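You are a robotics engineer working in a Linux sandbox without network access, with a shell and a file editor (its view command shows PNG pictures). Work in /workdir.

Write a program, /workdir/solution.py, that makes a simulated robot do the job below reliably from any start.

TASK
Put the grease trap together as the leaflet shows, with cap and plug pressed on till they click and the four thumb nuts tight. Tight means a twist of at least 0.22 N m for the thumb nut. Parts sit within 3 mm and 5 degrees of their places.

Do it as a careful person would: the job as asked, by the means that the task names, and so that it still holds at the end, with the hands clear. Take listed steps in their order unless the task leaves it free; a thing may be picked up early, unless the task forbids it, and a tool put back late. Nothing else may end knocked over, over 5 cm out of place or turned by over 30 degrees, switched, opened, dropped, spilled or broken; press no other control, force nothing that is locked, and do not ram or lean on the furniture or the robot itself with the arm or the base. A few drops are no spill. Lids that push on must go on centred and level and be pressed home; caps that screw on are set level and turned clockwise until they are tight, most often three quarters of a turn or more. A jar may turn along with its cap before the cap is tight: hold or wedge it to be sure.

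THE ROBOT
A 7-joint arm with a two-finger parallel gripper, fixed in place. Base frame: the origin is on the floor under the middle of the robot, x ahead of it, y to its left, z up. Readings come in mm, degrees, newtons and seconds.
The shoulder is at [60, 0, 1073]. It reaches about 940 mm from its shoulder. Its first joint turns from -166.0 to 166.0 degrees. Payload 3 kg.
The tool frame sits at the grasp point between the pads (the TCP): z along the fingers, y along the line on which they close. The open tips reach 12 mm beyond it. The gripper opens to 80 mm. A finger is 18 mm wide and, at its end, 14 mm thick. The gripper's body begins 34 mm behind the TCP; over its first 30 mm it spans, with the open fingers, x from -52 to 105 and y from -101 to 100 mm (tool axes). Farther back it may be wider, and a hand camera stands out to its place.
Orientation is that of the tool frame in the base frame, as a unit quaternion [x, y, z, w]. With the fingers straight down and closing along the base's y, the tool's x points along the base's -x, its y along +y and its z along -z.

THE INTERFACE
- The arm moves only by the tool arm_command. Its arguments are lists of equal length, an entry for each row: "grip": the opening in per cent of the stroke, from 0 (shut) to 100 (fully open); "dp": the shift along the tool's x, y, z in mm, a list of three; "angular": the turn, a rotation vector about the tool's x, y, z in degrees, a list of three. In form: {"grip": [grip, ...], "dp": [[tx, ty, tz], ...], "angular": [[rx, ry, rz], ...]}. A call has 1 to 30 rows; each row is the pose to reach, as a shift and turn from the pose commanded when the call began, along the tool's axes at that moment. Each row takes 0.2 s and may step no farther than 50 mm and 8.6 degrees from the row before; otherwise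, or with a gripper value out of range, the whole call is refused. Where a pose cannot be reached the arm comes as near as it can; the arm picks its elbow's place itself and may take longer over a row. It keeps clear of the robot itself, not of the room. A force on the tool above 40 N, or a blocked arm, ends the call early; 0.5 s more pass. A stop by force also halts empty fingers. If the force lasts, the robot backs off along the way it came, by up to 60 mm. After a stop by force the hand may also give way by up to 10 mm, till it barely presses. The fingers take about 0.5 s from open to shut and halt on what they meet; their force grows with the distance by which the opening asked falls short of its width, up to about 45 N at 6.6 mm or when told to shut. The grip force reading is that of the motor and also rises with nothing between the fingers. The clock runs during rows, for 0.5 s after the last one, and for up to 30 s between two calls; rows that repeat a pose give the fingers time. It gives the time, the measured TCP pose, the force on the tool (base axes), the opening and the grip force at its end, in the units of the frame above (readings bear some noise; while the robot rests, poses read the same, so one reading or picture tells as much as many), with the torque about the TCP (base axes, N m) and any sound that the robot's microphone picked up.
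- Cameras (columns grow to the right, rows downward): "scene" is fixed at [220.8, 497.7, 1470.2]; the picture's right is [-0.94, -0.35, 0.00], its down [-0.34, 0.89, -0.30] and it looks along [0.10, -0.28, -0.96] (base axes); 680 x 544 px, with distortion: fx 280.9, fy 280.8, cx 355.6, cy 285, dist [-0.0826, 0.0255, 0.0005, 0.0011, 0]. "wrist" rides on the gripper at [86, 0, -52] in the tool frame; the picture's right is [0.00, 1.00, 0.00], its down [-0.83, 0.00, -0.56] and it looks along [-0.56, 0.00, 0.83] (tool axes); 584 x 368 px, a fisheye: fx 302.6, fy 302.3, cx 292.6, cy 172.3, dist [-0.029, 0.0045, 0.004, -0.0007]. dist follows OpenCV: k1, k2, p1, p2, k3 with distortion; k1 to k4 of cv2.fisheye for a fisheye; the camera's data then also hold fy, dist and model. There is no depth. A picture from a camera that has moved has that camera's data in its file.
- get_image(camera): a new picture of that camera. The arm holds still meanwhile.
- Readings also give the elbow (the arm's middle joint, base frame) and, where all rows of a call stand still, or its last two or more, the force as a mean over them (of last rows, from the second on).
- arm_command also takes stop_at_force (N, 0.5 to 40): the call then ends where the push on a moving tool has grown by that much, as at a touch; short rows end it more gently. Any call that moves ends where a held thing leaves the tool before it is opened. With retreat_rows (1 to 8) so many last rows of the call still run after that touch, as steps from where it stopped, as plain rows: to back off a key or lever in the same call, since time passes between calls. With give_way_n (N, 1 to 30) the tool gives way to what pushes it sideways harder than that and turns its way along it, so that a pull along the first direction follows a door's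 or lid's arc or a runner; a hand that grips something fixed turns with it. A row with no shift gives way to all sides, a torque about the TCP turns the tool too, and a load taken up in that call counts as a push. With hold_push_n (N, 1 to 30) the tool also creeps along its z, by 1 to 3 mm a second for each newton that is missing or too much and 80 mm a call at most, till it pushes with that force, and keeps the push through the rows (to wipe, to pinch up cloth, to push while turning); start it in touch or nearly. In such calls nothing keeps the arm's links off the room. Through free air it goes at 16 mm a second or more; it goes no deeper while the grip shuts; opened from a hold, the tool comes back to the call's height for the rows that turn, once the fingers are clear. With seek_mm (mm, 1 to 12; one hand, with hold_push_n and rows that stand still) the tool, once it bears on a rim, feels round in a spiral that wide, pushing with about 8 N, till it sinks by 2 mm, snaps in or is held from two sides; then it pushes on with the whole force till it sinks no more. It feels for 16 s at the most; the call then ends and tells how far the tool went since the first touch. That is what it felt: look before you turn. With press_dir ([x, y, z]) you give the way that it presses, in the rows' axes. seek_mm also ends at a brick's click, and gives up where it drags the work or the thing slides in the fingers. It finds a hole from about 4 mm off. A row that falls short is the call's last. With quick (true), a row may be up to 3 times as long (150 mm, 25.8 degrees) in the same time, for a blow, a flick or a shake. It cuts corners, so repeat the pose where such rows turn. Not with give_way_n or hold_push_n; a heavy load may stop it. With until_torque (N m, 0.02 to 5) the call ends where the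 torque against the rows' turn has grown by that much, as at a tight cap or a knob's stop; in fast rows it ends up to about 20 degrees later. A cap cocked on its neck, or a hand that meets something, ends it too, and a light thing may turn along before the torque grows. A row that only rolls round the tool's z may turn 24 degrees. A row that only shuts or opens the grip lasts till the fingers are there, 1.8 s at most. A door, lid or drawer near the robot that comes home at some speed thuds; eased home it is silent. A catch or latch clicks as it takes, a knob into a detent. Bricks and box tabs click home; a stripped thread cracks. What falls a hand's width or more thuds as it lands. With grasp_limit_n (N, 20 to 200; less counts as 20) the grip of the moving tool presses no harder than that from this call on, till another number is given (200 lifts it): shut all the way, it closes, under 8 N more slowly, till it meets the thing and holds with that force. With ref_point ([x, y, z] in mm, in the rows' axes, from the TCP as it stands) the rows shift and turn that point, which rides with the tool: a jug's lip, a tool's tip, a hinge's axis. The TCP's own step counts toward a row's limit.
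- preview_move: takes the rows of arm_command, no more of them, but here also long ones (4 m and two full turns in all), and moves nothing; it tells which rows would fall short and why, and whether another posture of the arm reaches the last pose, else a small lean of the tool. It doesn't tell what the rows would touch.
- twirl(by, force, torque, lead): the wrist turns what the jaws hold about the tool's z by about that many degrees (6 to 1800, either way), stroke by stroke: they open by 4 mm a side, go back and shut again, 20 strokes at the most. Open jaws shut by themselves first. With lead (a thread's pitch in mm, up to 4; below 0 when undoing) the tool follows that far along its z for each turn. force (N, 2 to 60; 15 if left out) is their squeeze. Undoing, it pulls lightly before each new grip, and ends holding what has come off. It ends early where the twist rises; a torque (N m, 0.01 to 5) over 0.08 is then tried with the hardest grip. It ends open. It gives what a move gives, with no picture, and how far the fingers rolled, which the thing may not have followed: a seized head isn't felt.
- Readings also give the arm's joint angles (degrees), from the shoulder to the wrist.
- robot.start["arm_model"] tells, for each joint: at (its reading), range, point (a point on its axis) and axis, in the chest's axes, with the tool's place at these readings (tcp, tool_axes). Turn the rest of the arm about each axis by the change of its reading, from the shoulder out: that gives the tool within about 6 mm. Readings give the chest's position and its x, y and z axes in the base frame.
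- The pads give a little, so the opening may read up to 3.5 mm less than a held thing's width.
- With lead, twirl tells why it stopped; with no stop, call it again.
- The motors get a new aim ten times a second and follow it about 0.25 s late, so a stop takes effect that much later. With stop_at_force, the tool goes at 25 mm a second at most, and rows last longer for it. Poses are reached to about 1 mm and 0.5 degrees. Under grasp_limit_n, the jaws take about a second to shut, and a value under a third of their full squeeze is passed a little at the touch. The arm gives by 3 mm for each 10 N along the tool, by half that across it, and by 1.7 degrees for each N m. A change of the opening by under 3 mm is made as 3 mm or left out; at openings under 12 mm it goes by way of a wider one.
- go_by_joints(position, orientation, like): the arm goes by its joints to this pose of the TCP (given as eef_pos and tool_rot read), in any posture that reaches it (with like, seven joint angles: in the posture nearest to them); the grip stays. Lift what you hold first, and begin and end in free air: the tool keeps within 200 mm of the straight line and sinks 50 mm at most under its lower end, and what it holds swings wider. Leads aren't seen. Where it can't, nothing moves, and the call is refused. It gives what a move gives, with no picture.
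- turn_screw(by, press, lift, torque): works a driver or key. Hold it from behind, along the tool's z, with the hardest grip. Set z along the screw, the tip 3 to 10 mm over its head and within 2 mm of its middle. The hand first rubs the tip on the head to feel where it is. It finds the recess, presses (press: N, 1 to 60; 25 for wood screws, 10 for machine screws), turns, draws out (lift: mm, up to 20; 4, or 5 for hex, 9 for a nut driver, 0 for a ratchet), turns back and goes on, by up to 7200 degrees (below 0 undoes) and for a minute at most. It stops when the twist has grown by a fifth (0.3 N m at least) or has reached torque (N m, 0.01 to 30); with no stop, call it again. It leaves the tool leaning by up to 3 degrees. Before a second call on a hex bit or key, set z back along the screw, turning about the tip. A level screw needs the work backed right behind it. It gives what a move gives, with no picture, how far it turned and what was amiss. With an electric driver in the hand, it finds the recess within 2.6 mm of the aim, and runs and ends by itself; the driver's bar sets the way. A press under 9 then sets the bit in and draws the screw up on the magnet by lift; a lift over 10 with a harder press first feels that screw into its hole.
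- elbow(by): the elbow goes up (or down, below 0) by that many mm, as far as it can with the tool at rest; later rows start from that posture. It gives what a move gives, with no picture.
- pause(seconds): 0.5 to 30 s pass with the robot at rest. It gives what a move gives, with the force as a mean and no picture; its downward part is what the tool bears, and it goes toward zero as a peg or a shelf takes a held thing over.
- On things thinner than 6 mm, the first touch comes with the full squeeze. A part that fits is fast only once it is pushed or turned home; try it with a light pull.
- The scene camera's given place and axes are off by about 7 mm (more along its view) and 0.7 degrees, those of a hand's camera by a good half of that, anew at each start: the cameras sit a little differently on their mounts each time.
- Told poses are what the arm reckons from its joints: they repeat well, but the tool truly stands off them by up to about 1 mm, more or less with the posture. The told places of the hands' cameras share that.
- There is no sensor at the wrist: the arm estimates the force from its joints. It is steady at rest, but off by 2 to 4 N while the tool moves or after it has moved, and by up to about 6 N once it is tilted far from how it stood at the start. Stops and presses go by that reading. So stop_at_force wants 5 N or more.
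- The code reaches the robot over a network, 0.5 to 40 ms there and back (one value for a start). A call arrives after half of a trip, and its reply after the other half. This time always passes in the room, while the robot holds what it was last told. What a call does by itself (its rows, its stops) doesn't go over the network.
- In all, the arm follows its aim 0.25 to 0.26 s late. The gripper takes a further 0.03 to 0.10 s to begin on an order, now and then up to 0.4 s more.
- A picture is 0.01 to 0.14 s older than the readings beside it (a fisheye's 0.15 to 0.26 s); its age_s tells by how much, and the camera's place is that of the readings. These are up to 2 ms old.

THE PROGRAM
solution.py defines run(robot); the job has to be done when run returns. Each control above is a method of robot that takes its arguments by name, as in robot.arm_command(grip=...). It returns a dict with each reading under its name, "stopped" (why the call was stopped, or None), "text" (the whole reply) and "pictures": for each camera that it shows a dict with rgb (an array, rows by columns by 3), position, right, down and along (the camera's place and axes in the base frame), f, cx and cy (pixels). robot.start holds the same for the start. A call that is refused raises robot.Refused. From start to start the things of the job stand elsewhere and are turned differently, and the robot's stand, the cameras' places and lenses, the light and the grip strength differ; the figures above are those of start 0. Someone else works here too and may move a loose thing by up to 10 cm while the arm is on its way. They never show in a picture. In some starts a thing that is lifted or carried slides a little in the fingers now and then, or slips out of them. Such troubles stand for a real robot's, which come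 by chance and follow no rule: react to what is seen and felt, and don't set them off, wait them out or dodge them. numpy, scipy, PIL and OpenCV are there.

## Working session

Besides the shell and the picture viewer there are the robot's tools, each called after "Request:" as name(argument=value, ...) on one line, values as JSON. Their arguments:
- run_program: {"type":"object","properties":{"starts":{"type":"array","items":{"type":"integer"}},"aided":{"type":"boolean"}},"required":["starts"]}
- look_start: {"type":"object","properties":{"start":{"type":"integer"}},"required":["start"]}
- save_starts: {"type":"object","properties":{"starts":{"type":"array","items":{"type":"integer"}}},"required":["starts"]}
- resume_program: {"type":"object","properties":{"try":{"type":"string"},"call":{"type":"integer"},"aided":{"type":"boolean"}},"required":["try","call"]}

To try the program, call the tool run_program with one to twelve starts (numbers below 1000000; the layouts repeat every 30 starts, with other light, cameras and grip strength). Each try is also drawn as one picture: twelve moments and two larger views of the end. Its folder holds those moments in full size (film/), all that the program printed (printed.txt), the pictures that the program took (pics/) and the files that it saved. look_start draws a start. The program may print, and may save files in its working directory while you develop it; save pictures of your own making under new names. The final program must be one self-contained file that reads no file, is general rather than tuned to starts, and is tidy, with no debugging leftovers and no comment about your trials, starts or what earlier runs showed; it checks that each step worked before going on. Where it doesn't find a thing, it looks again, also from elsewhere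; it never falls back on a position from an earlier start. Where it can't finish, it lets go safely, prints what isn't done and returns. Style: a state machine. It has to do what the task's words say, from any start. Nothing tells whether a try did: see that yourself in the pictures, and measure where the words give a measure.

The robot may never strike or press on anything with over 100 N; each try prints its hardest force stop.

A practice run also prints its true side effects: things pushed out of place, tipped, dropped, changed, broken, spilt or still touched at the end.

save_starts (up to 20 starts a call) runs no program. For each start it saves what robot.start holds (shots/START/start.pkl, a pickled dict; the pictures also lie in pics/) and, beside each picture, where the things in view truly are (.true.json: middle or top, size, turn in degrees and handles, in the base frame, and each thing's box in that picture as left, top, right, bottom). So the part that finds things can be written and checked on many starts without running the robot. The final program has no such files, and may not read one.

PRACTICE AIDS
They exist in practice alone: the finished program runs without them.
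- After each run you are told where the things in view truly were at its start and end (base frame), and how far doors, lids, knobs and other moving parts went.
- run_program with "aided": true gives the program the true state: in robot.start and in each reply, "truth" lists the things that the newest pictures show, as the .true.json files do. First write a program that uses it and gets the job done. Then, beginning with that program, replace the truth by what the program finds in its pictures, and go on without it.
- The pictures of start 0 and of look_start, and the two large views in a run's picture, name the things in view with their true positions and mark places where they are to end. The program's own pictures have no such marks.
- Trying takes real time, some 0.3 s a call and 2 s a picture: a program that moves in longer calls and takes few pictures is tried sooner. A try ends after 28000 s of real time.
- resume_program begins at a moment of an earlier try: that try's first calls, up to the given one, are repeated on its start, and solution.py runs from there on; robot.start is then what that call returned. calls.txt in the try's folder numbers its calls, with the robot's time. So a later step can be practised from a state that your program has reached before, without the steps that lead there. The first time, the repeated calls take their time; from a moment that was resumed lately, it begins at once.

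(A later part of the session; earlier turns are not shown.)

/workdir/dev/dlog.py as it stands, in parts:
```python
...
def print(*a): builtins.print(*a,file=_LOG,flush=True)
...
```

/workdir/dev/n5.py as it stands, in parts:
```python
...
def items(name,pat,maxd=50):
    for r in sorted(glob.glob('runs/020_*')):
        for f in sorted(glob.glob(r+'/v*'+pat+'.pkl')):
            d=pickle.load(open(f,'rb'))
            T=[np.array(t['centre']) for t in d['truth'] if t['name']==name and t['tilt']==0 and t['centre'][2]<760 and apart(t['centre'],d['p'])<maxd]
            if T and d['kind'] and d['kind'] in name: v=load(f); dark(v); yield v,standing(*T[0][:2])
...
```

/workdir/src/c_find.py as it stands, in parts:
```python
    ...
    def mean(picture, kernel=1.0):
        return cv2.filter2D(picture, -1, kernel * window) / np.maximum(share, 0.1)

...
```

```bash
cd /workdir; cat src/e_plan.py | sed -n 1,400p
```

```text
# ---------------------------------------------------------------- the leaflet


@dataclass(eq=False)
class Step:
    kind: Kind
    seat: tuple              # where the part's foot belongs, in the trap's frame
    yaw: float = 0.0
    early: float = 0.0       # how far over its seat the part may stand before it is pressed or screwed home
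    lean: float = 0.0        # how far it may be tilted on its way in
    tows: object = None      # the washer, if the pipe only serves to tow one
    thread: object = None    # how far a nut has been run down, once it is on its stud
    grasp: object = None     # how that nut was taken

    @property
    def hover(self):
        """How far over its seat the part is clear of the whole trap."""
        return STUD_Z + 19 - self.seat[2]

    def target(self, trap, yaw=0.0):
        return compose(trap, (np.array(self.seat, float), yawed(self.yaw + yaw)))


def leaflet(trap):
    """The steps in their order. The studs go crosswise, the farthest first, while there is most choice of parts."""
    studs = np.array(sorted(STUDS, key=lambda stud: -apart(carry(trap, (*stud, 0)), SHOULDER)))[[0, 3, 1, 2]]
    return [Step(SCREEN, (-46.3, 0, FLOOR_Z), 90),
            Step(WEIR, (6.2, 0, FLOOR_Z), 90),
            Step(SCUM, (57.8, 0, FLOOR_Z), 90),
            Step(BASKET, (-92.7, 0, LEDGE_Z), 90, lean=6.0),
            Step(PIPE, (SOCKET[0], 0, FLOOR_Z), early=20.0),
            Step(CAP, (SOCKET[0], 0, 117.5), early=3.0),
            Step(LID, (0, 0, LID_Z)),
            Step(PLUG, (PLUG_X, 0, 151.3), early=1.2),
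            *[Step(WASHER, (*stud, 157.0)) for stud in studs],
            *[Step(NUT, (*stud, 166.0), early=7.3) for stud in studs]]


# ---------------------------------------------------------------- where the loose things are


SURE = 0.35                  # the belief at which a thing counts as found


@dataclass(eq=False)
class Thing:
    kind: Kind
    pose: tuple
    belief: float = 0.0      # grows with each sighting, fades when it should have been seen
    distance: float = 1e4    # from the camera when its pose was measured
    visits: int = 0
    failed: list = field(default_factory=list)    # the hand's poses in grasps that came to nothing

    @property
    def middle(self):
        return middle_of(self.kind, self.pose)

    @property
    def fallen(self):
        return tilt(self.pose) > FALLEN

    @property
    def level(self):
        """The height of what it rests on."""
        return (ON_LID if self.middle[2] > ON_LID else TABLE) if self.fallen else self.pose[0][2]

    def covers(self, points, margin=1.0):
        return np.all(np.abs(carry(inverse(self.pose), points)[..., :2]) < self.kind.extent[1, :2] + margin, axis=-1)

    def confirm(self, views, astray):
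        """Measures its pose from several sides, upright unless it is astray; False if the pictures don't show it."""
        kind = self.kind
        fit = fit_part(kind, views, standing(*self.middle[:2], z=self.level) if self.fallen else self.pose, 6.0)
        if astray and kind.tilts and fit.support < 0.9:
            lying = fit_fallen(kind, views, self.middle, bearing(self.pose[1][:, 2]), self.level)
            fit = lying if lying.support > max(fit.support + 0.05, 0.55) else fit
            leaning = fit_part(kind, views, fit.pose, 3.0, 4.0, 12.0, (7, 5, 4, 2.5))
            sunk = carry(leaning.pose, kind.body)[:, 2].min() < self.level - 4
            fit = leaning if leaning.support > max(fit.support + 0.15, 0.75) and not sunk else fit
        if astray and kind.period and (fit.support < 0.7 or tilt(self.pose) > 0.1):
            leaning = fit_askew(kind, views, self.pose)
            fit = leaning if tilt(leaning.pose) < FALLEN and leaning.support > fit.support + 0.05 else fit
        self.visits += 1
        if fit.support < 0.5 or fit.shown < 0.3:
            self.belief *= 0.2
            return False
        self.pose, self.belief, self.distance = fit.pose, 1.5, 400.0
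        return True


@dataclass
class Bench:
    trap: tuple = None
    things: list = field(default_factory=list)
    done: list = field(default_factory=list)      # the steps whose parts are fitted
    astray: set = field(default_factory=set)      # the kinds that may have fallen over, or onto the lid
    vacant: list = field(default_factory=list)    # things as they stood before they were taken
    last_foot: np.ndarray = None                  # where the foot was of the part that left the hand last

    def wanted(self, kind):
        return kind.count - sum(step.kind is kind for step in self.done)

    def ranked(self, kind):
        return sorted((thing for thing in self.things if thing.kind is kind), key=lambda thing: -thing.belief)

    def found(self, kind):
        return [thing for thing in self.ranked(kind)[:self.wanted(kind)] if thing.belief > SURE]

    def assembly(self):
        fitted = [carry(step.target(self.trap), step.kind.body) for step in self.done]
        return np.vstack([carry(self.trap, TRAP.body), *fitted])

    def obstacles(self, but=None):
        """Points on all that is in the way, or in the way of taking this thing."""
        loose = [carry(thing.pose, thing.kind.body) for kind in PARTS for thing in self.found(kind) if thing is not but]
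        rack = [carry(thing.pose, RACK) for thing in self.vacant + self.things
                if thing.kind in PLATES and thing.belief > SURE]
        points = np.vstack([self.assembly(), *loose, *([] if but and but.kind in PLATES else rack)])
        return points[(points[:, 2] > but.level + 1) & ~but.covers(points)] if but in self.things else points

    def hides(self, eye, point):
        """Whether the trap stands between the eye and a point on the bench."""
        heights = np.linspace(point[2], max(ON_LID, point[2]), 8)[:, None]
        sight = carry(inverse(self.trap), point + (eye - point) * (heights - point[2]) / (eye[2] - point[2]))
        return bool(np.all(np.abs(sight[1:, :2]) < (RIM_X + 10, RIM_Y + 10), axis=1).any()
                    or not self.wanted(LID) and np.all(np.abs(sight[-1, :2]) < (LID_X + 10, LID_Y + 10)))

    def in_sight(self, view, thing):
        top = thing.middle + UP * thing.kind.height / 2
        way, length = unit(top - view.eye), np.linalg.norm(top - view.eye)
        if way[2] > -0.6 or not view.shows(view.project(carry(thing.pose, thing.kind.body))).all():
            return False
        offset = self.obstacles(thing) - view.eye
        return not np.any((offset @ way < length) & (np.linalg.norm(np.cross(offset, way), axis=1) < 20))

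    def possible(self, thing):
        """Whether a loose thing can be where it seems to be."""
        offset = np.abs(carry(inverse(self.trap), thing.middle)[:2])
        if thing.level > ON_LID - 5:
            seats = [step.target(self.trap)[0] for step in self.done if step.kind is thing.kind]
            return np.all(offset < (LID_X, LID_Y)) and all(apart(seat, thing.middle) > 15 for seat in seats)
        rack = [place for place in self.vacant if place.kind in PLATES]
        if thing.kind not in PLATES and any(place.covers(thing.middle, 20) for place in rack):
            return False
        hosts = [host for kind in (LID, BASKET) for host in self.found(kind) if host is not thing and host.belief > 1]
        return np.any(offset > (RIM_X, RIM_Y)) and not any(host.covers(thing.middle) for host in hosts)

    def note(self, view):
        """Takes in what a picture shows of the parts that are still wanted."""
        for kind in filter(self.wanted, PARTS):
            astray, seen = kind in self.astray, []
            levels = [kind.foot] + [ON_LID] * (astray and not self.wanted(LID))
            for pose, score in [sighting for z in levels for sighting in sightings(kind, view, z, fallen=astray)]:
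                new = Thing(kind, pose)
                same = [t for t in self.ranked(kind) if np.linalg.norm(t.middle - new.middle) < max(14, kind.size / 3)]
                thing = same[0] if same else new
                self.things += [] if same else [thing]
                thing.belief = min(thing.belief + score - 0.25, 1.5)
                distance = np.linalg.norm(pose[0] - view.eye) / score
                if distance < 1.3 * thing.distance:
                    thing.pose, thing.distance = pose, distance
                seen.append(thing)
            for thing in self.ranked(kind):
                if thing not in seen and self.in_sight(view, thing):
                    thing.belief = 0.5 * thing.belief - 0.05
        self.things = [thing for thing in self.things if thing.belief > 0 and self.possible(thing)]

    def taken(self, thing):
        self.things = [other for other in self.things if np.linalg.norm(other.middle - thing.middle) > 20]
        if thing.level == thing.kind.foot and not thing.fallen:
            self.vacant.append(replace(thing))


# ---------------------------------------------------------------- planning grasps

ROOMY = 12.0                 # clearance beyond which more is no better
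OVER_ALL = TABLE + 205.0     # nothing of the job reaches this high
HOVER = 50.0                 # over a grasp, for the last look
HOPELESS, DETOUR = 300.0, 40.0    # costs: of what can't be done, and of setting a part down on the way
SPINS = np.arange(-95.0, 190.0, 5.0)
JAW_PLAY = 12.0              # how much wider than a part the jaws open for it


def hand_boxes(gap):
    """The gripper, the way that its jaws shut and its camera as boxes (low corner, high corner) in the tool's frame."""
    boxes = [((-26, -103, -126), (26, 103, -34)), ((-52, -19, -98), (105, 19, -39)), ((-33, -35, -110), (33, 35, -45)),
             ((-45, -45, -200), (45, 45, -105)), ((-26, -92, -150), (26, 0, -126))]
    inner = max(gap - JAW_PLAY, 0.0) / 2
    for thick, back, front in ((15, -4, 12), (21, -20, -4), (27, -34, -20)):
        outer = gap / 2 + thick
        boxes += [((-10, inner, back), (10, outer, front)), ((-10, -outer, back), (10, -inner, front))]
    return np.array(boxes, float)


BODY_CORNERS = np.vstack([corners(*box) for box in hand_boxes(0)[:2]])


def box_distance(boxes, pose, points):
    """How far the nearest point is from boxes that stand at a pose; below zero if it is inside."""
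    local = carry(inverse(pose), points).T
    beyond = np.abs(local[:, None] - boxes.mean(1).T[..., None]) - np.ptp(boxes, axis=1).T[..., None] / 2
    deepest = beyond.max(0).min(initial=ROOMY)
    return deepest if deepest < 0 else np.sqrt((np.maximum(beyond, 0) ** 2).sum(0).min(initial=ROOMY ** 2))


def forearm_distance(pose, points):
    """How far the nearest point is from the wrist and the forearm, which stands out to its left."""
    down = pose[1][:, 2]
    back = pose[0] - WRIST_BACK * down
    left = unit(np.cross(down, SHOULDER - back))
    inward = np.cross(left, down)
    wrist = back + WRIST_SIDE * inward
    span = np.linalg.norm(SHOULDER - wrist)
    rise = np.degrees(np.arccos(min((FOREARM ** 2 + span ** 2 - UPPER_ARM ** 2) / (2 * FOREARM * span), 1.0))) + 10
    forearm = turn(left * rise) @ unit(SHOULDER - wrist)
    offset = points[points[:, 2] > min(back[2], wrist[2]) - 110] - wrist
    beside, least = offset @ left, ROOMY
    flat = offset - beside[:, None] * left
    for way, length, right_end, left_end in ((forearm, 200, 20, 138), (-inward, WRIST_SIDE, -56, 56)):
        radial = np.linalg.norm(flat - np.clip(flat @ way, 0, length)[:, None] * way, axis=1) - 54
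        beyond = np.array([radial, np.maximum(right_end - beside, beside - left_end)])
        least = np.where(beyond.max(0) < 0, beyond.max(0), np.hypot(*np.maximum(beyond, 0))).min(initial=least)
    tube = offset - np.clip(offset @ forearm, 120, 380)[:, None] * forearm
    return min(least, np.linalg.norm(tube, axis=1).min(initial=1e3) - 60)


def clearance(poses, gap, points, kind=None, held=None, floor=TABLE):
    """The least distance between the points and the hand, the wrist and what is held, over these poses."""
    boxes = hand_boxes(gap)
    least = min(ROOMY, carry(poses[0], BODY_CORNERS)[:, 2].min() - floor)
    spread = np.hypot(*(points - poses[0][0]).T[:2])
    for pose in poses:
        drift = apart(pose[0], poses[0][0])
        if held:
            part = compose(pose, held)
            near = points[(spread < drift + kind.size + 70) & (points[:, 2] > part[0][2] - 40)]
            least = min(least, box_distance(kind.extent[None], part, near))
        near = points[(spread < drift + 190) & (points[:, 2] > pose[0][2] - 30)]
        least = min(least, box_distance(boxes, pose, near))
        least = min(least, forearm_distance(pose, points))
        if least < -8:
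            break
    return least


def crowding(room):
    return (ROOMY - room) ** 2 / 8 + (60.0 if room < 1.5 else 0.0)


def strain(pose):
    """A cost for standing at the end of the arm's reach or of the wrist's turn."""
    if not in_reach(pose):
        return HOPELESS
    spin = to_polar(pose)[3]
    return 0.3 * max(wrist_distance(pose) - 700, 0.0) + 0.01 * abs(spin - 10) + 0.5 * max(abs(spin - 45) - 145, 0.0)


@dataclass
class Grasp:
    thing: Thing
    turn: float              # the hand's heading, counted from the thing's x if it has one
    pitch: float = 0.0
    roll: float = 0.0
    offset: float = 0.0
    slant: float = 0.0       # 0 if the way in and out is upright, 1 if it runs along the fingers
    swerve: float = 0.0      # how much that way leads to the hand's left
    aside: bool = False      # the thing has to be set down and taken again before it can be fitted

    def pose(self, aligned=False):
        """The hand's pose; aligned leaves out the roll, which the thing follows once it is gripped."""
        thing, kind, lean = self.thing, self.thing.kind, np.radians([self.pitch, self.roll])
        heading = self.turn + (bearing(thing.pose[1][:, 0]) if kind.period else 0.0)
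        aim = carry(thing.pose, UP * (kind.waist if thing.fallen else kind.hold)) + yawed(heading)[:, 0] * self.offset
        dip = 12 * np.cos(lean).prod() + np.abs(np.sin(lean)) @ [9.0, (kind.width + JAW_PLAY) / 2 + 15]
        return (at_height(aim, max(aim[2], thing.level + (2.0 if thing.fallen else kind.floor) + dip)),
                hand_axes(heading, self.pitch, 0.0 if aligned else self.roll))

    def held(self):
        """The thing's pose in the tool's frame. The jaws take out a lean; a round thing is turned like the hand."""
        pose, kind = self.thing.pose, self.thing.kind
        if not self.thing.fallen:
            length = pose[1][:, 0] if kind.period else yawed(self.turn)[:, 0]
            across = unit(np.cross(UP, length))
            axes = np.column_stack([length, across, np.cross(length, across)])
            pose = carry(pose, UP * kind.hold) - axes[:, 2] * kind.hold, axes
        return compose(inverse(self.pose(aligned=True)), pose)

    def way_out(self, low=0.0, high=None):
        """The hand's poses from one height over the grasp to another, by default till all is cleared."""
        place, axes = self.pose()
        high = max(OVER_ALL - self.thing.level, HOVER) if high is None else high
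        drift = self.slant * (axes[:, 2] / axes[2, 2] - UP) + self.swerve * at_height(axes[:, 1], 0.0)
        return [drawn_in((place + UP * rise + drift * max(rise - 10, 0.0), axes))
                for rise in np.linspace(low, high, int((high - low) / 18) + 2)]

    def room(self, way, points):
        return clearance(way, self.thing.kind.width + JAW_PLAY, points, self.thing.kind, self.held(), self.thing.level)

    def righting(self):
        """The tilt that is left when the hand's pitch has brought the thing nearest to upright, and that pitch."""
        axis = yawed(-self.turn) @ self.thing.pose[1][:, 2]
        upright = self.pitch + np.degrees(np.arctan2(axis[0], axis[2]))
        pitches = range(-56, 47, 2) if self.thing.kind is PIPE else range(-46, 27, 2)
        return min((abs(wrap(upright - pitch)), pitch) for pitch in pitches)


def hand_at(step, trap, held, yaw, over=0.0):
    """The hand's pose when the part is so far over its seat, tilted no more than the arm's length asks for."""
    place, axes = shifted(step.target(trap, yaw), UP * over)
    for lean in np.arange(0.0, step.lean + 0.1, 0.5):
        pose = compose((place, turn(-lean * yawed(azimuth(place))[:, 1]) @ axes), inverse(held))
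        if wrist_distance(pose) < WRIST_FAR - 3:
            break
    return pose


def longest_run(flags):
    best, first = (0, 0), 0
    for k, flag in enumerate(flags):
        first = first if flag else k + 1
        best = max(best, (first, k + 1), key=lambda run: run[1] - run[0])
    return best


def plan_placing(step, bench, held, earlier=None):
    """The cost of setting a part that is held like this, and the turns about its seat to use, the first one first."""
    kind, seat, points = step.kind, step.target(bench.trap), bench.assembly()
    points = points[points[:, 2] > seat[0][2] + 1]
    yaws = np.arange(0, 360, kind.period) if kind.period else azimuth(seat[0]) + SPINS[::-1] - bearing(seat[1][:, 0])
    costs = np.zeros(len(yaws))
    for k, yaw in enumerate(yaws):
        way = [hand_at(step, bench.trap, held, yaw, step.early + over) for over in (0, 15, 30)]
        cost = max(strain(way[0]), strain(hand_at(step, bench.trap, held, yaw, step.hover)))
        costs[k] = cost + crowding(clearance(way, kind.width + JAW_PLAY, points)) if cost < HOPELESS else cost
    if kind is not NUT:
        best = np.argmin(costs + (0.0 if earlier is None else 0.1 * np.abs(wrap(yaws - earlier))))
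        return costs[best], yaws[[best]]
    first, last = longest_run(costs < 40)
    if last - first <= 10:
        return HOPELESS, yaws
    return np.mean(costs[first:last]) + 300 / (last - first), yaws[first:last]


def turns_for(thing):
    """The headings of the hand that a thing's shape leaves open."""
    if thing.kind.period:
        return 0.0, 180.0
    if thing.fallen and tilt(thing.pose) < 150:
        return bearing(thing.pose[1][:, 2]) + np.array([0.0, 180.0])
    return azimuth(thing.pose[0]) + np.arange(-100, 201, 10)


def best_grasp(bench, things, leans, further_cost):
    """The cheapest of the grasps with these leans, (cost, pitch, roll, offset), and a clear way; or None."""
    least, best = HOPELESS, None
    obstacles = {thing: bench.obstacles(thing) for thing in things}
    for lean_cost, *lean in sorted(leans):
        for thing in things if lean_cost < least else []:
            for cost, turn_ in sorted((lean_cost + strain(Grasp(thing, t, *lean).pose()), t) for t in turns_for(thing)):
                grasp = Grasp(thing, turn_, *lean)
                if cost >= least:
                    break
                cost += further_cost(grasp) + 10 * max(1.0 - thing.belief, 0.0)
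                cost += 25 * sum(angle_between(grasp.pose(), pose) < 15 for pose in thing.failed)
                bound = cost + crowding(grasp.room([grasp.pose()], obstacles[thing])) if cost < least else cost
                for slant, swerve in [(s, w) for w in (0, 0.3, -0.3) for s in ((0, 1) if any(lean[:2]) else (0,))]:
                    grasp = Grasp(thing, turn_, *lean, slant, swerve)
                    way = grasp.way_out() if bound < least - 0.5 else []
                    if way and all(wrist_distance(pose) >= WRIST_NEAR for pose in way):
                        total = cost + crowding(grasp.room(way, obstacles[thing])) + 10 * abs(swerve)
                        least, best = (total, grasp) if total < least else (least, best)
    return best


def plan_grasp(step, bench, things):
    """The best way to take one of these things so that it can be set in its place, if need be by way of the bench."""
    kind, known = step.kind, {}
    if things[0].fallen:
        return plan_righting(bench, things[0])

    def placing_cost(grasp):
        key = grasp.pitch, grasp.roll, grasp.offset, grasp.turn if kind.period else 0
        if key not in known:
            own_room = box_distance(hand_boxes(0)[:2], inverse(grasp.held()), kind.body)
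            height = grasp.pose()[0][2] - grasp.thing.level
            overlap = kind.height + 12 - height - kind.width / 2 * abs(np.sin(np.radians(grasp.roll)))
            askew = grasp.roll and not kind.period
            cost = HOPELESS if askew else plan_placing(step, bench, grasp.held())[0]
            aside = not kind.period and cost > DETOUR
            cost = HOPELESS if grasp.roll and overlap < 5 else DETOUR if aside else cost
            known[key] = crowding(own_room) + cost, aside
        return known[key]

    offsets = np.linspace(-kind.leeway, kind.leeway, 7) if kind.leeway else [0.0]
    leans = [(0.5 * abs(p) + 1.5 * abs(r) + 6 * abs(o) / max(kind.leeway, 1), p, r, o)
             for p in range(-44, 45 if step.tows else 29, 4) for r in range(-18, 19, 3) for o in offsets]
    best = best_grasp(bench, [t for t in things if not t.fallen], leans, lambda grasp: placing_cost(grasp)[0])
    return best and replace(best, aside=placing_cost(best)[1])
```

```bash
cd /workdir; sed -n 400,570p src/e_plan.py; sed -n 1,135p src/c_find.py
```

```text
def plan_righting(bench, thing):
    """The grasp across a fallen part that lets the hand turn it farthest towards upright."""
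    if thing.kind is PIPE and bench.last_foot is not None:    # its ends look alike, but it topples away from its foot
        flipped = compose(thing.pose, (UP * PIPE.height, turn([0, 180, 0])))
        thing.pose = min(thing.pose, flipped, key=lambda pose: apart(pose[0], bench.last_foot))
    leans = [(0.1 * abs(p) + 1.5 * abs(r), p, r, 0.0) for p in range(-46, 27, 4) for r in (0, -6, 6)]
    best = best_grasp(bench, [thing], leans, lambda grasp: grasp.righting()[0] + 0.1 * abs(grasp.righting()[1]))
    return best and replace(best, aside=True)


def narrowness(place, points):
    """A cost for using a place that has come free; those of the large parts lie well within the bench."""
    point = place.pose[0]
    return (crowding(min(np.hypot(*(points - point).T[:2]).min() / 10, ROOMY)) + 6.0 * (place.kind.size < 50)
            + strain((point + UP * 15, hand_axes(azimuth(point)))) / 10)


def plan_set_down(bench, grasp):
    """Where to put down what is held: a round part on the roomiest place that has come free, others where they were."""
    kind, points = grasp.thing.kind, bench.obstacles()
    if kind.period:
        return grasp
    costs = {Thing(kind, standing(*place.pose[0][:2]), 1.0, failed=place.failed): narrowness(place, points)
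             for place in bench.vacant if place.kind not in PLATES}
    pitch = grasp.righting()[1] if grasp.thing.fallen else grasp.pitch
    return best_grasp(bench, list(costs), [(0.0, pitch, 0.0, 0.0)], lambda other: costs[other.thing]) or grasp


def awkwardness(bench, washer):
    """A cost for taking this washer once the lid is on."""
    later = replace(bench, done=leaflet(bench.trap)[:-2 * len(STUDS)], things=bench.things + [washer])
    grasp = best_grasp(later, [washer], [(0.1 * abs(p), p, 0.0, 0.0) for p in (0, 8, 16)], lambda grasp: 0.0)
    if not grasp:
        return HOPELESS
    return crowding(grasp.room(grasp.way_out(), later.obstacles(washer))) + 0.1 * abs(grasp.pitch)


def plan_towing(bench, washer, hand, held):
    """The hand's poses while the pipe draws a washer, in a line or a bow, to a place where it will be easy to take."""
    (start, axes), points = compose(hand, held), bench.obstacles(washer)
    least, best = HOPELESS, [hand]
    for length in range(40, 270, 20):
        for shift in [yawed(azimuth(start) + way)[:, 0] * length for way in range(90, 271, 6)]:
            options = []
            for spin, bow in [(s, b) for s in (0, 20, -20) for b in (0, 0.2, -0.2)]:
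                poses = [compose((start + shift * share + np.cross(UP, shift) * bow * np.sin(np.pi * share),
                                  yawed(spin * share) @ axes), inverse(held))
                         for share in np.linspace(0, 1, length // 15 + 1)]
                cost = length / 40 + 5 * abs(bow) + max(map(strain, poses))
                room = clearance(poses[::-1], PIPE.width, points, PIPE, held) if cost < least else 0.0
                options.append((cost + crowding(room), poses))
            cost, poses = min(options, key=lambda option: option[0])
            if cost < min(least, 25):
                cost += awkwardness(bench, Thing(WASHER, standing(*(start + shift)[:2]), 1.5))
                least, best = (cost, poses) if cost < least else (least, best)
    return best


def plan_press(step, bench, gap):
    """The hand's pose when its finger tips rest on the part and that is home."""
    top = step.target(bench.trap)[0] + UP * step.kind.height
    points = bench.assembly()
    options = []
    for pitch in (0.0, 4.0, 8.0, 12.0):
        for spin in SPINS[::2]:
            axes = hand_axes(azimuth(top) + spin, pitch)
            pose = top - 12 * axes[:, 2] + UP * 9 * np.sin(np.radians(pitch)), axes
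            options.append((pitch + strain(pose) + crowding(clearance([pose], gap, points)), pose))
    return min(options, key=lambda option: option[0])[1]


# ---------------------------------------------------------------- screwing a nut down

THREAD_PITCH = 1.25
LEAST_RUN = 1350.0           # degrees; a nut that binds earlier has jammed on its stud
SNUG_RUN = 2130.0            # it is about to bear on its washer
FULL_RUN = 2450.0            # by then it has to be down
TIGHT = 0.42                 # N m; well over the 0.22 asked for, as the torque is only estimated


class Thread:
    """Turns a held nut down its stud in strokes, between the first and the last of the given angles."""

    def __init__(self, arm, held, angles, seat_height):
        self.arm, self.held, self.seat_height = arm, held, seat_height
        self.first, self.last = angles[0], angles[-1]
        self.foot, self.angle = at_height(compose(arm.pose, held)[0], seat_height + 6.8), self.first
        self.turned = 0.0
        self.offset = np.zeros(3)    # from where the stud is seen to where the arm feels it
        self.idle = [arm.twist]      # torque readings while the nut runs freely

    def hand(self, angle):
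        """The hand's pose at an angle about the stud; with the jaws shut it follows the thread."""
        fall = 0.0 if self.arm.gap else (self.angle - angle) * THREAD_PITCH / 360
        foot = at_height(self.foot, max(self.foot[2] - fall, self.seat_height))
        return compose((foot, yawed(angle)), inverse(self.held))

    def swing(self, angle, step, **options):
        angles = np.linspace(self.angle, angle, int(np.ceil(abs(angle - self.angle) / step)) + 1)[1:]
        stopped = self.arm.send([self.hand(a) for a in (*angles, angle)], quick=step > 8, **options)
        if stopped:
            reached = bearing(compose(self.arm.pose, self.held)[1][:, 0])
            angle += wrap(reached - angle, -60.0 if angle < self.angle else -300.0)
        self.turned += 0.0 if self.arm.gap else self.angle - angle
        self.foot, self.angle = compose(self.hand(angle), self.held)[0], angle
        if not self.arm.gap and np.hypot(*self.arm.force[:2]) > 4:    # yields, or each stroke would push the trap along
            self.foot = self.foot + np.clip(0.1 * at_height(self.arm.force, 0.0), -1.5, 1.5)
        return stopped

    def regrip(self, angle):
        self.arm.grip(NUT.width + JAW_PLAY)
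        self.swing(angle, 22.0)
        self.arm.grip(0.0)

    def load(self):
        return self.arm.twist - np.median(self.idle)

    def stroke(self, most, step, torque):
        """Turns on by so much at most; tells whether the torque has stopped it."""
        if self.angle - self.last < 10:
            self.regrip(self.first)
        return bool(self.swing(max(self.angle - most, self.last), step, until_torque=torque))

    def run_down(self):
        """Turns the nut down to its washer; False if it hasn't taken the thread, or jams on it."""
        while self.turned < SNUG_RUN - 10:
            if self.stroke(SNUG_RUN - self.turned, 15.0 if self.turned else 8.0, 0.6):
                if self.proves_tight():
                    return self.turned > LEAST_RUN
            else:
                self.idle.append(self.arm.twist)
            if compose(self.arm.pose, self.held)[0][2] > self.seat_height + 9.4:
                return False
        return True

    def turn_tight(self):
        """Turns on till the nut proves tight; False if it never does."""
        felt = True
        while not (felt and self.proves_tight()):
            if self.turned > FULL_RUN + 700:
                return False
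            felt = self.stroke(140.0, 5.0, 0.5) or self.load() > 0.2 or self.turned > FULL_RUN
        return True

    def proves_tight(self):
        """Turns on in small steps till the torque is surely high enough, or the pads slip on a tight nut."""
        loads = []
        while len(loads) < 24:
            if self.angle - self.last < (3 if loads else 30):
                self.regrip(self.first)
            self.swing(self.angle - 3, 3.0)
            loads.append(self.load())
            if len(loads) >= 3 and np.mean(loads[-3:]) > TIGHT:
                return True
            if len(loads) == 5 and np.mean(loads) < 0.1:
                return False
        return np.convolve(loads, np.full(6, 1 / 6), "valid").max() > 0.33

    def undo(self):
        """Turns the nut back till a light pull lifts it; False if it stays on its stud."""
        while self.turned > -900:
            if self.first - self.angle < 10:
                self.regrip(self.last)
            self.swing(self.first, 8.0)
            lifted = drawn_in(shifted(self.arm.aim, UP * 9))
            if self.turned < 10 and self.arm.line(lifted, 1.5, stop_at_force=6) in (None, SHORT):
                return True
        return False

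# ---------------------------------------------------------------- what the things look like
# Each thing has its frame in the middle of its foot, x along its length. The trap's and the lid's x point to OUT.

RIM_X, RIM_Y, RIM_Z = 134.6, 79.65, 152.5
FLOOR_Z, LEDGE_Z, STUD_Z = 8.0, 66.0, 176.0
SOCKET = np.array([99.2, 0.0, 38.0])
STUDS = [(x, y) for x in (-80.0, 80.0) for y in (-98.0, 98.0)]
LID_Z, LID_TOP, PLUG_X = 152.0, 5.0, -88.0
LID_X, LID_Y, ON_LID = 139.1, 111.1, TABLE + LID_Z + LID_TOP


def rim_edges(eye):
    return frame_edges((0, 0, RIM_Z), RIM_X, RIM_Y, "light", "ridge", margin=6.0)


def empty_trap_edges(eye):
    crossing = SOCKET + (eye - SOCKET) * (RIM_Z - SOCKET[2]) / (eye[2] - SOCKET[2])
    if abs(crossing[0]) > RIM_X - 20 or abs(crossing[1]) > RIM_Y - 20:
        return rim_edges(eye)
    outer = arc_edge(SOCKET, 22.9, "blue", middle=bearing(SOCKET - eye), span=170, count=20)
    inner = arc_edge(SOCKET, 18.6, "blue", middle=bearing(eye - SOCKET), span=150, count=16, hole=True)
    return rim_edges(eye) + [outer, inner]


def lid_edges(eye):
    edges = frame_edges((0, 0, LID_TOP), LID_X, LID_Y, "light", "jumps", margin=14.0, spacing=7.0)
    edges += [arc_edge((x * 127.1, y * 99.1, LID_TOP), 12.0, "light", "jumps", middle=bearing((x, y)), span=90, count=4)
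              for x in (-1, 1) for y in (-1, 1)]
    edges += frame_edges((-118.2, -45, LID_TOP), 15.0, 9.2, "red", margin=1.0, spacing=3.0)
    edges += frame_edges((112.0, -45, LID_TOP), 18.0, 9.2, "blue", margin=1.0, spacing=3.0)
    return edges


def bare_lid_edges(eye):
    holes = [arc_edge((x, y, LID_TOP), 4.5, "dark", count=10) for x, y in STUDS]
    return lid_edges(eye) + holes + [arc_edge((PLUG_X, 0, LID_TOP), 12.4, "dark", count=14)]


def plate_edges(eye, colour):
    edges = block_edges(eye, (-77.2, -2.1, 22.0), (77.2, 2.1, 139.0), colour, spacing=6.0)
    if abs(eye[1]) < 8 and abs(eye[0]) > 79:
        end = np.sign(eye[0])
        edges += [line_edge((77.2 * end, -1, 0), (77.2 * end, 1, 0), (end, 0, -1), colour, weight=3.0),
                  line_edge((77 * end, -1, 139), (77 * end, 1, 139), (end, 0, 1), colour, "jumps", 2.0)]
    return edges


def basket_edges(eye):
    return (frame_edges((0, 0, 51.0), 73.0, 35.4, "light", "ridge", 0.5, margin=4.0)
            + block_edges(eye, (-24.4, -5.6, 54.2), (24.4, 5.6, 77.4), "red", spacing=2.5))


def pipe_edges(eye):
    edges = turned_edges(eye, [Drum(0.0, 118.0, 18.0, "light")], "jumps")
    for z, way in ((0.0, -1), (118.0, 1)):
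        if way * unit(eye - UP * z)[2] > 0.5:
            edges += [arc_edge(UP * z, 18.0, "light", middle=bearing(eye), span=180, count=14),
                      arc_edge(UP * z, 14.45, "light", count=28, hole=True)]
    return edges


def washer_edges(eye):
    return (turned_edges(eye, [Drum(0.0, 9.0, 13.1, "light")], "jumps")
            + [arc_edge((0, 0, 9), 4.4, "light", count=12, hole=True),
               arc_edge((0, 0, 9), 12.8, "light", middle=bearing(eye), span=130, count=10)])


def standing_washer_edges(eye):
    """A washer on its edge, x downwards: the top of its rim is brighter than its faces and the bench."""
    arcs = [arc_edge(UP * z, 12.8, "light", middle=180, span=110, count=14) for z in (0, 9)]
    return washer_edges(eye)[:-2] + [Edge(arc.points, arc.along, UP * way, "light") for arc, way in zip(arcs, (-1, 1))]


def hub_edges(eye):
    """The foot of the brass hub under a nut's knob, which shows against any background from a low angle."""
    return [arc_edge((0, 0, 0), 8.2, "yellow", middle=bearing(eye), span=130, count=18)]


# ---------------------------------------------------------------- spotting things in a picture


def from_above(view, name, z, fineness=190):
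    """The signal on a level, as seen from straight above: the picture, its points, and their spacing."""
    height = view.eye[2] - z
    step = max(1.0, height / fineness)
    middle = view.eye + unit(at_height(view.axes[:, 2], 0.0)) * 0.6 * height
    line = np.arange(-1.25 * height, 1.25 * height, step)
    points = np.stack(np.broadcast_arrays(middle[0] + line[None], middle[1] + line[:, None], z), -1)
    return view.read(name, points).astype(np.float32), points, step


def peaks(score, least, spacing, count):
    tops = np.argwhere((score >= cv2.dilate(score, np.ones((spacing, spacing)))) & (score > least))
    return sorted(map(tuple, tops), key=lambda at: -score[at])[:count]


def spot_rings(view, z, signal, rings):
    """Places on a level that look like these rings, given as (outer radius, value), with the likeness."""
    image, points, step = from_above(view, signal, z)
    shown = np.isfinite(image).astype(np.float32)
    image = {"light": np.log(np.abs(image) + 12), "black": image / 80}.get(signal, image)
    image = np.nan_to_num(image - np.nanmean(image))
    half = int(rings[-1][0] / step)
    radius = np.hypot(*np.mgrid[-half:half + 1, -half:half + 1]) * step
    window = (radius <= rings[-1][0]).astype(np.float32)
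    window /= window.sum()
    pattern = np.select([radius <= outer for outer, _ in rings], [value for _, value in rings]).astype(np.float32)
    share = cv2.filter2D(shown, -1, window)

    def mean(picture, kernel=1.0):
        return cv2.filter2D(picture, -1, kernel * window) / np.maximum(share, 0.1)

    level, model = mean(image), mean(shown, pattern)
    spread = np.abs(mean(image ** 2) - level ** 2) + 0.05 ** 2
    spread *= np.abs(mean(shown, pattern ** 2) - model ** 2) + 1e-4
    score = (mean(image, pattern) - level * model) / np.sqrt(spread) * np.clip(5 * share - 3.3, 0, 1)
    return [(standing(*points[at][:2]), float(score[at])) for at in peaks(score, 0.42, half | 1, 14)]


def patches(view, colour, z):
    """The outlines of the patches of a colour, laid on a level."""
    mask = ((view.signal("is " + colour) > 0.5) & (view.clear > 0)).astype(np.uint8)
    outlines = [c[:, 0] for c in cv2.findContours(mask, cv2.RETR_EXTERNAL, cv2.CHAIN_APPROX_NONE)[0] if len(c) > 12]
    return [view.on_level(c, z)[:, :2].astype(np.float32) for c in outlines if view.rays(c)[:, 2].max() < -0.25]


def sides(outline, tolerance):
    corner = cv2.approxPolyDP(cv2.convexHull(outline), tolerance, True)[:, 0].astype(float)
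    return sorted(zip(corner, np.roll(corner, 1, 0)), key=lambda side: -apart(*side))


def spot_plate(view, z, colour):
    guesses = []
    for outline in patches(view, colour, z + 139):
```

```bash
cd /workdir; cat tmp/t4.py; echo ------; cat tmp/t6.py; echo -----; cat tmp/probe.py; echo ----; cat dev/dlog.py; cat dev/replan.py
```

```text
exec(open('dev/vlib.py').read())
from multiprocessing import Pool
V=pickle.load(open('tmp/platebring.pk','rb'))
def held_edges(eye,colour):
    edges=plate_edges(eye,colour)
    if abs(eye[1])>2.1:
        s=np.sign(eye[1]); edges.append(line_edge((-72,2.1*s,139),(72,2.1*s,139),(0,s,1),colour,'jumps',1.0,3.0))
    return edges
def old(v,k,held):
    for tip,sag in [(t,s) for s in (0,6) for t in (0,4,-4,9,-9)]:
        guess=compose(v.tool,compose((np.array([0.,0,sag]),turn([0,tip,0])),held))
        fit=Fit([v],k.edges,guess,(4,1,4,1,4,1),(10,6,4,2.5))
        if fit.support>.68: return fit.pose,fit.support
    return compose(v.tool,held),0
def new(v,k,held,model=None,sig=.6,pen=(.002,.004)):
    col=COL[k]; best=None
    model=(lambda e:held_edges(e,col)) if model else k.edges
    for tip,sag in [(0,0),(0,6),(0,12),(0,18),(4,0),(-4,0),(9,0),(-9,0),(5,8),(-5,8)]:
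        guess=compose(v.tool,compose((np.array([0.,0,sag]),turn([0,tip,0])),held))
        fit=Fit([v],model,guess,(1.5,1.5,5,1.5,3,1.5),(10,6,4,2.5),frame=v.tool)
        m=fit.misses(fit.change); sc=(fit.clarity*np.exp(-.5*(m/sig)**2)).sum()/max((fit.weights*fit.visible).sum(),1e-6)
        t,s=tip+fit.change[4],sag+fit.change[2]
        sc-=pen[0]*abs(s)+pen[1]*abs(t)*2
        if best is None or sc>best[0]: best=(sc,fit)
    fit=best[1]
    return (fit.pose,fit.support) if fit.support>.55 else (compose(v.tool,held),0)
COL=dict(zip(PLATES,('green','yellow','blue')))
def one(f):
    v=load(f); d=v.d; k=[k for k in PLATES if k.name==d['kind']][0]; T=[t for t in d['truth'] if t['name']==k.name][0]
    nom=compose(v.tool,d['held']); out=[]
    if np.linalg.norm(T['centre']-carry(nom,UP*69.5))>45: return None
    tt=np.degrees(np.arcsin(min((np.ptp(T['foot_top_z'])-139.2)/150,1))) if T['tilt']<5 else T['tilt']
    for pose,sup in [(nom,1),old(v,k,d['held']),new(v,k,d['held']),new(v,k,d['held'],1)]:
        e=carry(inverse(pose),T['centre'])-UP*69.5; out.append([*e,tilt(pose),sup])
    return f,carry(inverse(nom),v.eye),tt,np.array(out)
if __name__=='__main__':
    R=[r for r in Pool(2).map(one,V) if r]; pickle.dump(R,open('tmp/t4.pk','wb'))
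    moved=[r for r in R if np.abs(r[3][0,:3]).max()>3 or abs(r[2]-r[3][0,3])>2]
    for name,S in (('seen',[r for r in R if r not in [] and abs(r[1][0])>79]),('blind',[r for r in R if abs(r[1][0])<=79])) if 0 else ():
        pass
    ids={r[0] for r in moved}
    for name,test in (('seen',lambda r:abs(r[1][0])>79),('blind',lambda r:abs(r[1][0])<=79)):
        S=[r for r in R if test(r) and r[0] not in ids]; A=np.array([r[3] for r in S]); tt=np.array([r[2] for r in S])
        print(name,len(S))
        for j,n in enumerate(('nom','old','new','new2')): print('  ',n,'rms',np.sqrt((A[:,j,:3]**2).mean(0)),'max',np.abs(A[:,j,:3]).max(0),'tilt rms %.2f max %.1f'%(np.sqrt((A[:,j,3]**2).mean()),A[:,j,3].max()),'fail',(A[:,j,4]==0).sum())
    for r in moved: print(r[0][5:-10],'eye %.0f %.0f'%(abs(r[1][0]),r[1][1]),'T%.0f'%r[2],*['| %5.1f %5.1f t%4.1f %.1f'%(o[0],o[2],o[3],o[4]) for o in r[3]])
------
import pickle,numpy as np
np.set_printoptions(precision=2,suppress=True,linewidth=170)
R=pickle.load(open('tmp/t5.pk','rb'))
mv=lambda r:np.abs(r[3]).max()>3.5 or r[2]>2.6
S=[r for r in R if not mv(r)]
print(len(S),'still sup pct',np.percentile([r[4] for r in S],[0,1,3,5,10,25,50]),'gain',np.percentile([r[6][:,0].max()-r[4] for r in S],[50,75,90,95,99,100]))
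print('still err rms',np.sqrt(np.mean([r[7]**2 for r in S],0)),'nom',np.sqrt(np.mean([r[3]**2 for r in S],0)))
for r in [r for r in R if mv(r)]+sorted(S,key=lambda r:r[4]-r[6][:,0].max())[:10]:
    F=r[6]; b=F[np.argmax(F[:,0]-.002*np.abs(F[:,2])-.008*np.abs(F[:,1]))]
    print('M' if mv(r) else 's',r[0][5:-10],'eye %3.0f %2.0f'%(abs(r[1][0]),r[1][1]),'T%.0f'%r[2],r[3][[0,2]],'still %.2f best %.2f tip %.1f sag %.1f err %.1f %.1f'%(r[4],*b[:4],b[5]))
-----
_TEST.update(only=('screen plate','weir plate','scum plate'))
_ins=Job.insert
_TILT={}
def insert(self):
    if self.kind.name not in _TILT:
        seed=int(self.robot.start['pictures']['wrist']['rgb'].astype(int).sum()); r=np.random.default_rng(seed+len(_TILT))
        t=_TILT[self.kind.name]=float(r.choice([-1,1])*r.choice([2.5,4,6,9,13]))
        _SUM.append(f'tilt{t}')
        self.held=compose((np.zeros(3),turn([0,t,0])),self.held)
        self.arm.line(drawn_in(self.hand(self.step.hover+15)),6)
    return _ins(self)
Job.insert=insert
_fun=Job.funnel
def funnel(self):
    _SUM.append('funnel'); print('      funnel from',self.over_seat(),self.arm.force,self.arm.reply['wrist_torque']); _fun(self); print('      funnel to',self.over_seat(),self.arm.force,self.arm.reply['wrist_torque'])
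Job.funnel=funnel
_chk=Job.check
def check(self):
    if not self.tries['see it in its place',self.step]:
        for v,b in ((1,30.),(2,30.),(3,30.),(1,0.)):
            view=self.look_at(self.step.target(self.bench.trap)[0],v,1010.0,b); self.track_trap(view); print('   variant',v,b,carry(inverse(self.step.target(self.bench.trap)),view.eye)); self.shows_seated(view,self.step)
    return _chk(self)
Job.check=check
----

# ---- development logging
import pickle,time,sys as _sys,traceback,builtins
np.set_printoptions(precision=1,suppress=True,linewidth=200)
_LOG=open('log.txt','w')
def print(*a): builtins.print(*a,file=_LOG,flush=True)
_KN=('time_s','eef_pos','tool_rot','ft_force','wrist_torque','opening','grasp_force','joint angles','elbow','chest position','chest axes','mean force','stops so far',"joints allow a turn about the tool's z of")
_G=dict(n=0,calls=0,state='',job=None)
_TEST={}
_read=Arm.read
def _read2(self,o):
    r=_read(self,o); _G['calls']+=1
    ex=[l[:150] for l in o['text'].split('\n') if l.split(':')[0] not in _KN and 'as much as was asked' not in l and not l.startswith('truth')]
    if ex: print('      >>',o['time_s'],self.pose[0],np.array(o['ft_force']),'open',o['opening'],ex)
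    return r
Arm.read=_read2
def _look(self):
    o=self.robot.get_image(camera='wrist'); pic=o['pictures']['wrist']; a=self.arm; _G['n']+=1; _G['calls']+=1
    name=f"v{_G['n']:03d}_{_G['state']}"; P=dict(pic); P['rgb']=cv2.imencode('.png',pic['rgb'])[1]
    pickle.dump(dict(pic=P,p=a.pose[0],quat=a.reply['tool_rot'],opening=a.opening,truth=o.get('truth'),mount=self.mount,trap=self.bench.trap,held=self.held,kind=self.kind.name if self.steps else None,seat=self.step.seat if self.steps else None,
        things=[(t.kind.name,t.pose,t.belief) for t in self.bench.things],vacant=[(t.kind.name,t.pose,t.belief) for t in self.bench.vacant],done=len(self.bench.done),astray=[k.name for k in self.bench.astray]),open(name+'.pkl','wb'))
    print('    look',name,a.pose[0],'spin %.0f'%to_polar(a.pose)[3],'err',a.pose[0]-a.aim[0],'q3',a.reply['joint angles'][2])
    if o.get('truth') and self.held:
        T=[t for t in o['truth'] if self.kind.name.split()[-1] in t['name'] and np.linalg.norm(np.array(t['centre'])-a.pose[0])<100]
        for t in T: print('      truth held',carry(inverse(compose(a.pose,self.held)),t['centre']),t['tilt'],t['name'])
    if o.get('truth') and self.steps and (self.kind in self.bench.astray or _G['state']=='gather') and not _G['state'] in ('search','bring'):
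        for t in o['truth']:
            if ('washer' if _G['state']=='gather' else self.kind.name.split()[-1]) in t['name']: print('      truth',t['name'],t['centre'],'tilt',t['tilt'],'local',carry(inverse(self.bench.trap),t['centre']))
    return View(pic,a.pose[0],a.opening,self.mount)
Job.look=_look
_fit=Fit.__init__
def _fit2(self,*a,**k):
    _fit(self,*a,**k); f=_sys._getframe(1); who=f.f_code.co_name
    if who in ('track_trap','measure_held','calibrate','inspect'): print('      fit',who,self.change[:6],'sup %.2f shown %.2f'%(self.support,self.shown),*([self.change[6:].round(2).tolist()] if self.mount is not None else []))
    elif who=='support_in': print('      view sup %.2f'%self.support)
Fit.__init__=_fit2
def _wrapfit(fn):
    def g(*a,**k):
        r=fn(*a,**k); who=_sys._getframe(1).f_code.co_name
        if who not in ('sightings','<genexpr>'): print('     ',fn.__name__,who,r.pose[0],'tilt %.0f'%tilt(r.pose),r.change[:6],'sup %.2f shown %.2f'%(r.support,r.shown))
        return r
    return g
fit_part=_wrapfit(fit_part); fit_fallen=_wrapfit(fit_fallen)
_note=Bench.note
def _note2(self,view):
    old={id(t):t.belief for t in self.things}; _note(self,view)
    print('      noted',*[f'{t.kind.name.split()[0][:4]}({t.pose[0][0]:.0f},{t.pose[0][1]:.0f}{"F"*t.fallen}{"L"*int(t.level>850)}){t.belief:.2f}' for t in self.things if t.belief!=old.get(id(t)) and max(t.belief,old.get(id(t),0))>.15])
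Bench.note=_note2
_swing=Thread.swing
def _swing2(self,angle,step,**o):
    r=_swing(self,angle,step,**o); a=self.arm
    print(f'      load {self.load():.2f} turned {self.turned:.0f} step {step:.0f} t {a.reply["time_s"]} F',np.array(a.reply['ft_force']),'open',a.opening,'d',compose(a.pose,self.held)[0]-self.foot,'da %.1f'%wrap(bearing(compose(a.pose,self.held)[1][:,0])-self.angle)); return r
Thread.swing=_swing2
_grip=Arm.grip
def _grip2(self,gap):
    _grip(self,gap)
    if _G['state']=='settle' and not gap: print('      feel',self.opening,'F',self.force,'head %.1f'%bearing(self.pose[1][:,1]),'aim %.1f'%bearing(self.aim[1][:,1]))
Arm.grip=_grip2
_SUM=[]
class _Rob:
    """practice only: lets go of a carried part at a random row, to try the recoveries"""
    def __init__(s,robot,job): s.r,s.job,s.fuse,s.left=robot,job,None,list(_TEST.get('drops',())); s.rng=np.random.default_rng(int(robot.start['pictures']['wrist']['rgb'].astype(int).sum())+_TEST.get('seed',0))
    def __getattr__(s,k): return getattr(s.r,k)
    def arm_command(s,**k):
        j=s.job; a=j.arm
        if j.steps and j.held and j.kind.name in s.left and _G['state'] in ('take','bring') and not j.step.tows and not k.get('stop_at_force') and not a.gap:
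            if s.fuse is None: s.fuse=int(s.rng.integers(3,21))
            n=len(k['dp'])
            if s.fuse<n or _G['state']=='bring':
                i=max(min(s.fuse,n-2),0); s.fuse=None; s.left.remove(j.kind.name); _SUM.append('FORCED:'+j.kind.name)
                m=min(i+4,n); g=100*(j.kind.width+8)/STROKE
                o=s.r.arm_command(grip=[0.0]*i+[g]*(m-i),dp=k['dp'][:m],angular=k['angular'][:m])
                a.read(o); a.aim=a.pose
                a.read(s.r.arm_command(grip=[0.0],dp=[[0,0,0]],angular=[[0,0,0]]))
                raise Slipped
            s.fuse-=n
        return s.r.arm_command(**k)
def _trim(self):
    if _TEST.get('only') and self.steps and not _G.get('trimmed'):
        _G['trimmed']=1; names=list(_TEST['only']); keep=[]
        for st in self.steps:
            if st.kind.name in names: names.remove(st.kind.name); keep.append(st)
        self.steps=keep
    if _TEST.get('only'): self.steps=[st for st in self.steps if not st.thread]
def _run(self):
    state=self.survey; t0=time.time()
    if _TEST: self.arm.robot=_Rob(self.robot,self)
    while state:
        try:
            _trim(self)
            if _G.get('trimmed') and not self.steps: state=self.finish
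            _G['state']=n=state.__name__; a=self.arm
            extra=''
            if n=='approach': g=self.grasp; extra=f"at {g.thing.pose[0]} tilt {tilt(g.thing.pose):.0f} pitch {g.pitch} roll {g.roll} off {g.offset:.0f} slant {g.slant} swerve {g.swerve} aside {g.aside} spin {to_polar(g.pose())[3]:.0f} room {g.room(g.way_out(),self.bench.obstacles(g.thing)):.0f}"
            if n in ('bring','set_down'): extra=f"held {self.held[0]} open {a.opening} F {np.array(a.reply['ft_force'])}"
            if n in ('release','screw','draw_out'): extra=f"over {self.over_seat():.1f} F {np.array(a.reply['ft_force'])} xy {carry(inverse(self.step.target(self.bench.trap)),compose(a.pose,self.held)[0])[:2]}"
            if n=='check': extra=f'sounds {a.sounds}'
            if n=='lost': extra=f'at {a.pose[0]} local {carry(inverse(self.bench.trap),a.pose[0])}'
            if n in ('set_down','lost','draw_out','back_off','search','retake','step_back','tow','leave') or n=='unscrew' or n=='tighten' and self.tries['turn it',self.step]>1: _SUM.append(n+':'+self.kind.name.split()[0])
            print(f"[{a.reply['time_s']:.0f}s c{_G['calls']} {time.time()-t0:.0f}r] {n} {self.kind.name if self.steps else ''} {extra}")
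            state=self.advance(state)
        except Exception as trouble:
            if not isinstance(trouble,Stuck): print(traceback.format_exc())
            self.give_up(trouble); state=None; _SUM.append('STUCK:'+repr(trouble))
            if len(self.steps)>1 and self.kind is not LID and sum('STUCK' in x for x in _SUM)<(6 if _TEST else 3):
                if self.step.tows or self.step.thread: self.steps.pop(0)
                else:
                    for _ in range(2 if self.kind is PIPE else 1): self.bench.done.append(self.steps.pop(0))
                self.held=self.yaws=None; self.arm.least_opening=0; state=self.tighten if self.step.thread else self.find
    builtins.print('SUMMARY',round(time.time()-t0),'r',self.arm.reply['time_s'],'s',' '.join(_SUM),'left',len(self.steps))
    print('SUMMARY',round(time.time()-t0),'r',self.arm.reply['time_s'],'s',' '.join(_SUM),'left',len(self.steps))
Job.run=_run
_attempt=Job.attempt
def _attempt2(self,what,limit):
    if _TEST.get('quick'): limit={'search for it':1,'find it':9}.get(what,limit)
    return _attempt(self,what,limit)
Job.attempt=_attempt2
exec(open('dev/vlib.py').read())
def bench_of(f):
    d=pickle.load(open(f,'rb')); K={k.name:k for k in PARTS}
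    b=Bench(d['trap'],[Thing(K[n],p,s) for n,p,s in d['things']],leaflet(d['trap'])[:d['done']],set(),[Thing(K[n],p,s) for n,p,s in d['vacant']])
    return b,leaflet(d['trap'])[d['done']]
```

```bash
cd /workdir; cat runs/054_start*/log.txt | grep -a "    look " | sed 's/.*look v[0-9]*_\([a-z_]*\) .*err \[\(.*\)\].*/\1 \2/' > tmp/errs.txt; python3 - <<'E'
import numpy as np,collections
D=collections.defaultdict(list)
for l in open('/workdir/tmp/errs.txt'):
    p=l.split(); D[p[0]].append([float(x) for x in p[1:4]])
np.set_printoptions(precision=2,suppress=True)
for k,v in D.items():
    v=np.array(v); n=np.linalg.norm(v,axis=1); print(k,len(v),'mean',v.mean(0),'pct',np.percentile(n,[50,75,90,97,100]))
E
cat tmp/t5.py
```

```text
survey 87 mean [-0.01 -0.1  -0.  ] pct [0.41 0.54 0.73 0.87 0.99]
calibrate 48 mean [ 0.03 -0.03 -0.07] pct [0.37 0.52 0.62 0.72 0.81]
find 596 mean [ 0.08 -0.11 -0.09] pct [0.5  0.78 1.76 3.89 8.07]
approach 212 mean [-0.   -0.16 -0.06] pct [0.47 0.67 1.   3.24 5.19]
bring 202 mean [-0.04 -0.   -0.01] pct [0.51 0.71 1.17 2.21 4.  ]
check 187 mean [ 0.03 -0.05 -0.13] pct [0.55 0.77 1.11 1.63 2.37]
gather 32 mean [ 0.13  0.14 -0.2 ] pct [0.56 0.74 1.25 1.87 2.52]
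tighten 43 mean [-0.14  0.34 -0.52] pct [0.64 1.87 2.61 3.31 4.16]
inspect 129 mean [-0.06  0.2  -0.33] pct [0.57 0.81 2.14 3.   4.78]
search 139 mean [-0.06 -0.06  0.03] pct [0.46 0.58 0.81 1.04 2.66]
lost 4 mean [0.17 0.17 0.  ] pct [0.44 0.7  1.05 1.21 1.28]
set_down 12 mean [-0.26  0.44  0.57] pct [0.94 2.55 2.89 3.73 4.13]
draw_out 1 mean [ 0.9 -0.1  0.3] pct [0.95 0.95 0.95 0.95 0.95]
retake 9 mean [-0.26 -0.67 -0.07] pct [0.82 1.08 1.21 1.24 1.25]
exec(open('tmp/t4.py').read().split('def old')[0])
COL=dict(zip(PLATES,('green','yellow','blue')))
def one(f):
    v=load(f); d=v.d; k=[k for k in PLATES if k.name==d['kind']][0]; T=[t for t in d['truth'] if t['name']==k.name][0]
    nom=compose(v.tool,d['held']); e0=carry(inverse(nom),T['centre'])-UP*69.5
    tt=np.degrees(np.arcsin(min((np.ptp(T['foot_top_z'])-139.2)/150,1))) if T['tilt']<5 else T['tilt']
    if tt>20: return None
    model=lambda e:held_edges(e,COL[k])
    still=Fit([v],model,nom,(.5,1.5,.5,1.5,.2,1.5),(10,6,4,2.5),frame=v.tool); F=[]
    for tip,sag in [(0,0),(0,6),(0,12),(0,18),(4,0),(-4,0),(9,0),(-9,0),(5,8),(-5,8)]:
        guess=compose(v.tool,compose((np.array([0.,0,sag]),turn([0,tip,0])),d['held']))
        fit=Fit([v],model,guess,(1,1.5,2.5,1.5,1.5,1.5),(10,6,4,2.5),frame=v.tool)
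        F.append([fit.support,tip+fit.change[4],sag+fit.change[2],*(carry(inverse(fit.pose),T['centre'])-UP*69.5),tilt(fit.pose)])
    return f,carry(inverse(nom),v.eye),tt,e0,still.support,still.change[:6],np.array(F),carry(inverse(still.pose),T['centre'])-UP*69.5
if __name__=='__main__':
    R=[r for r in Pool(2).map(one,V) if r]; pickle.dump(R,open('tmp/t5.pk','wb'))
```

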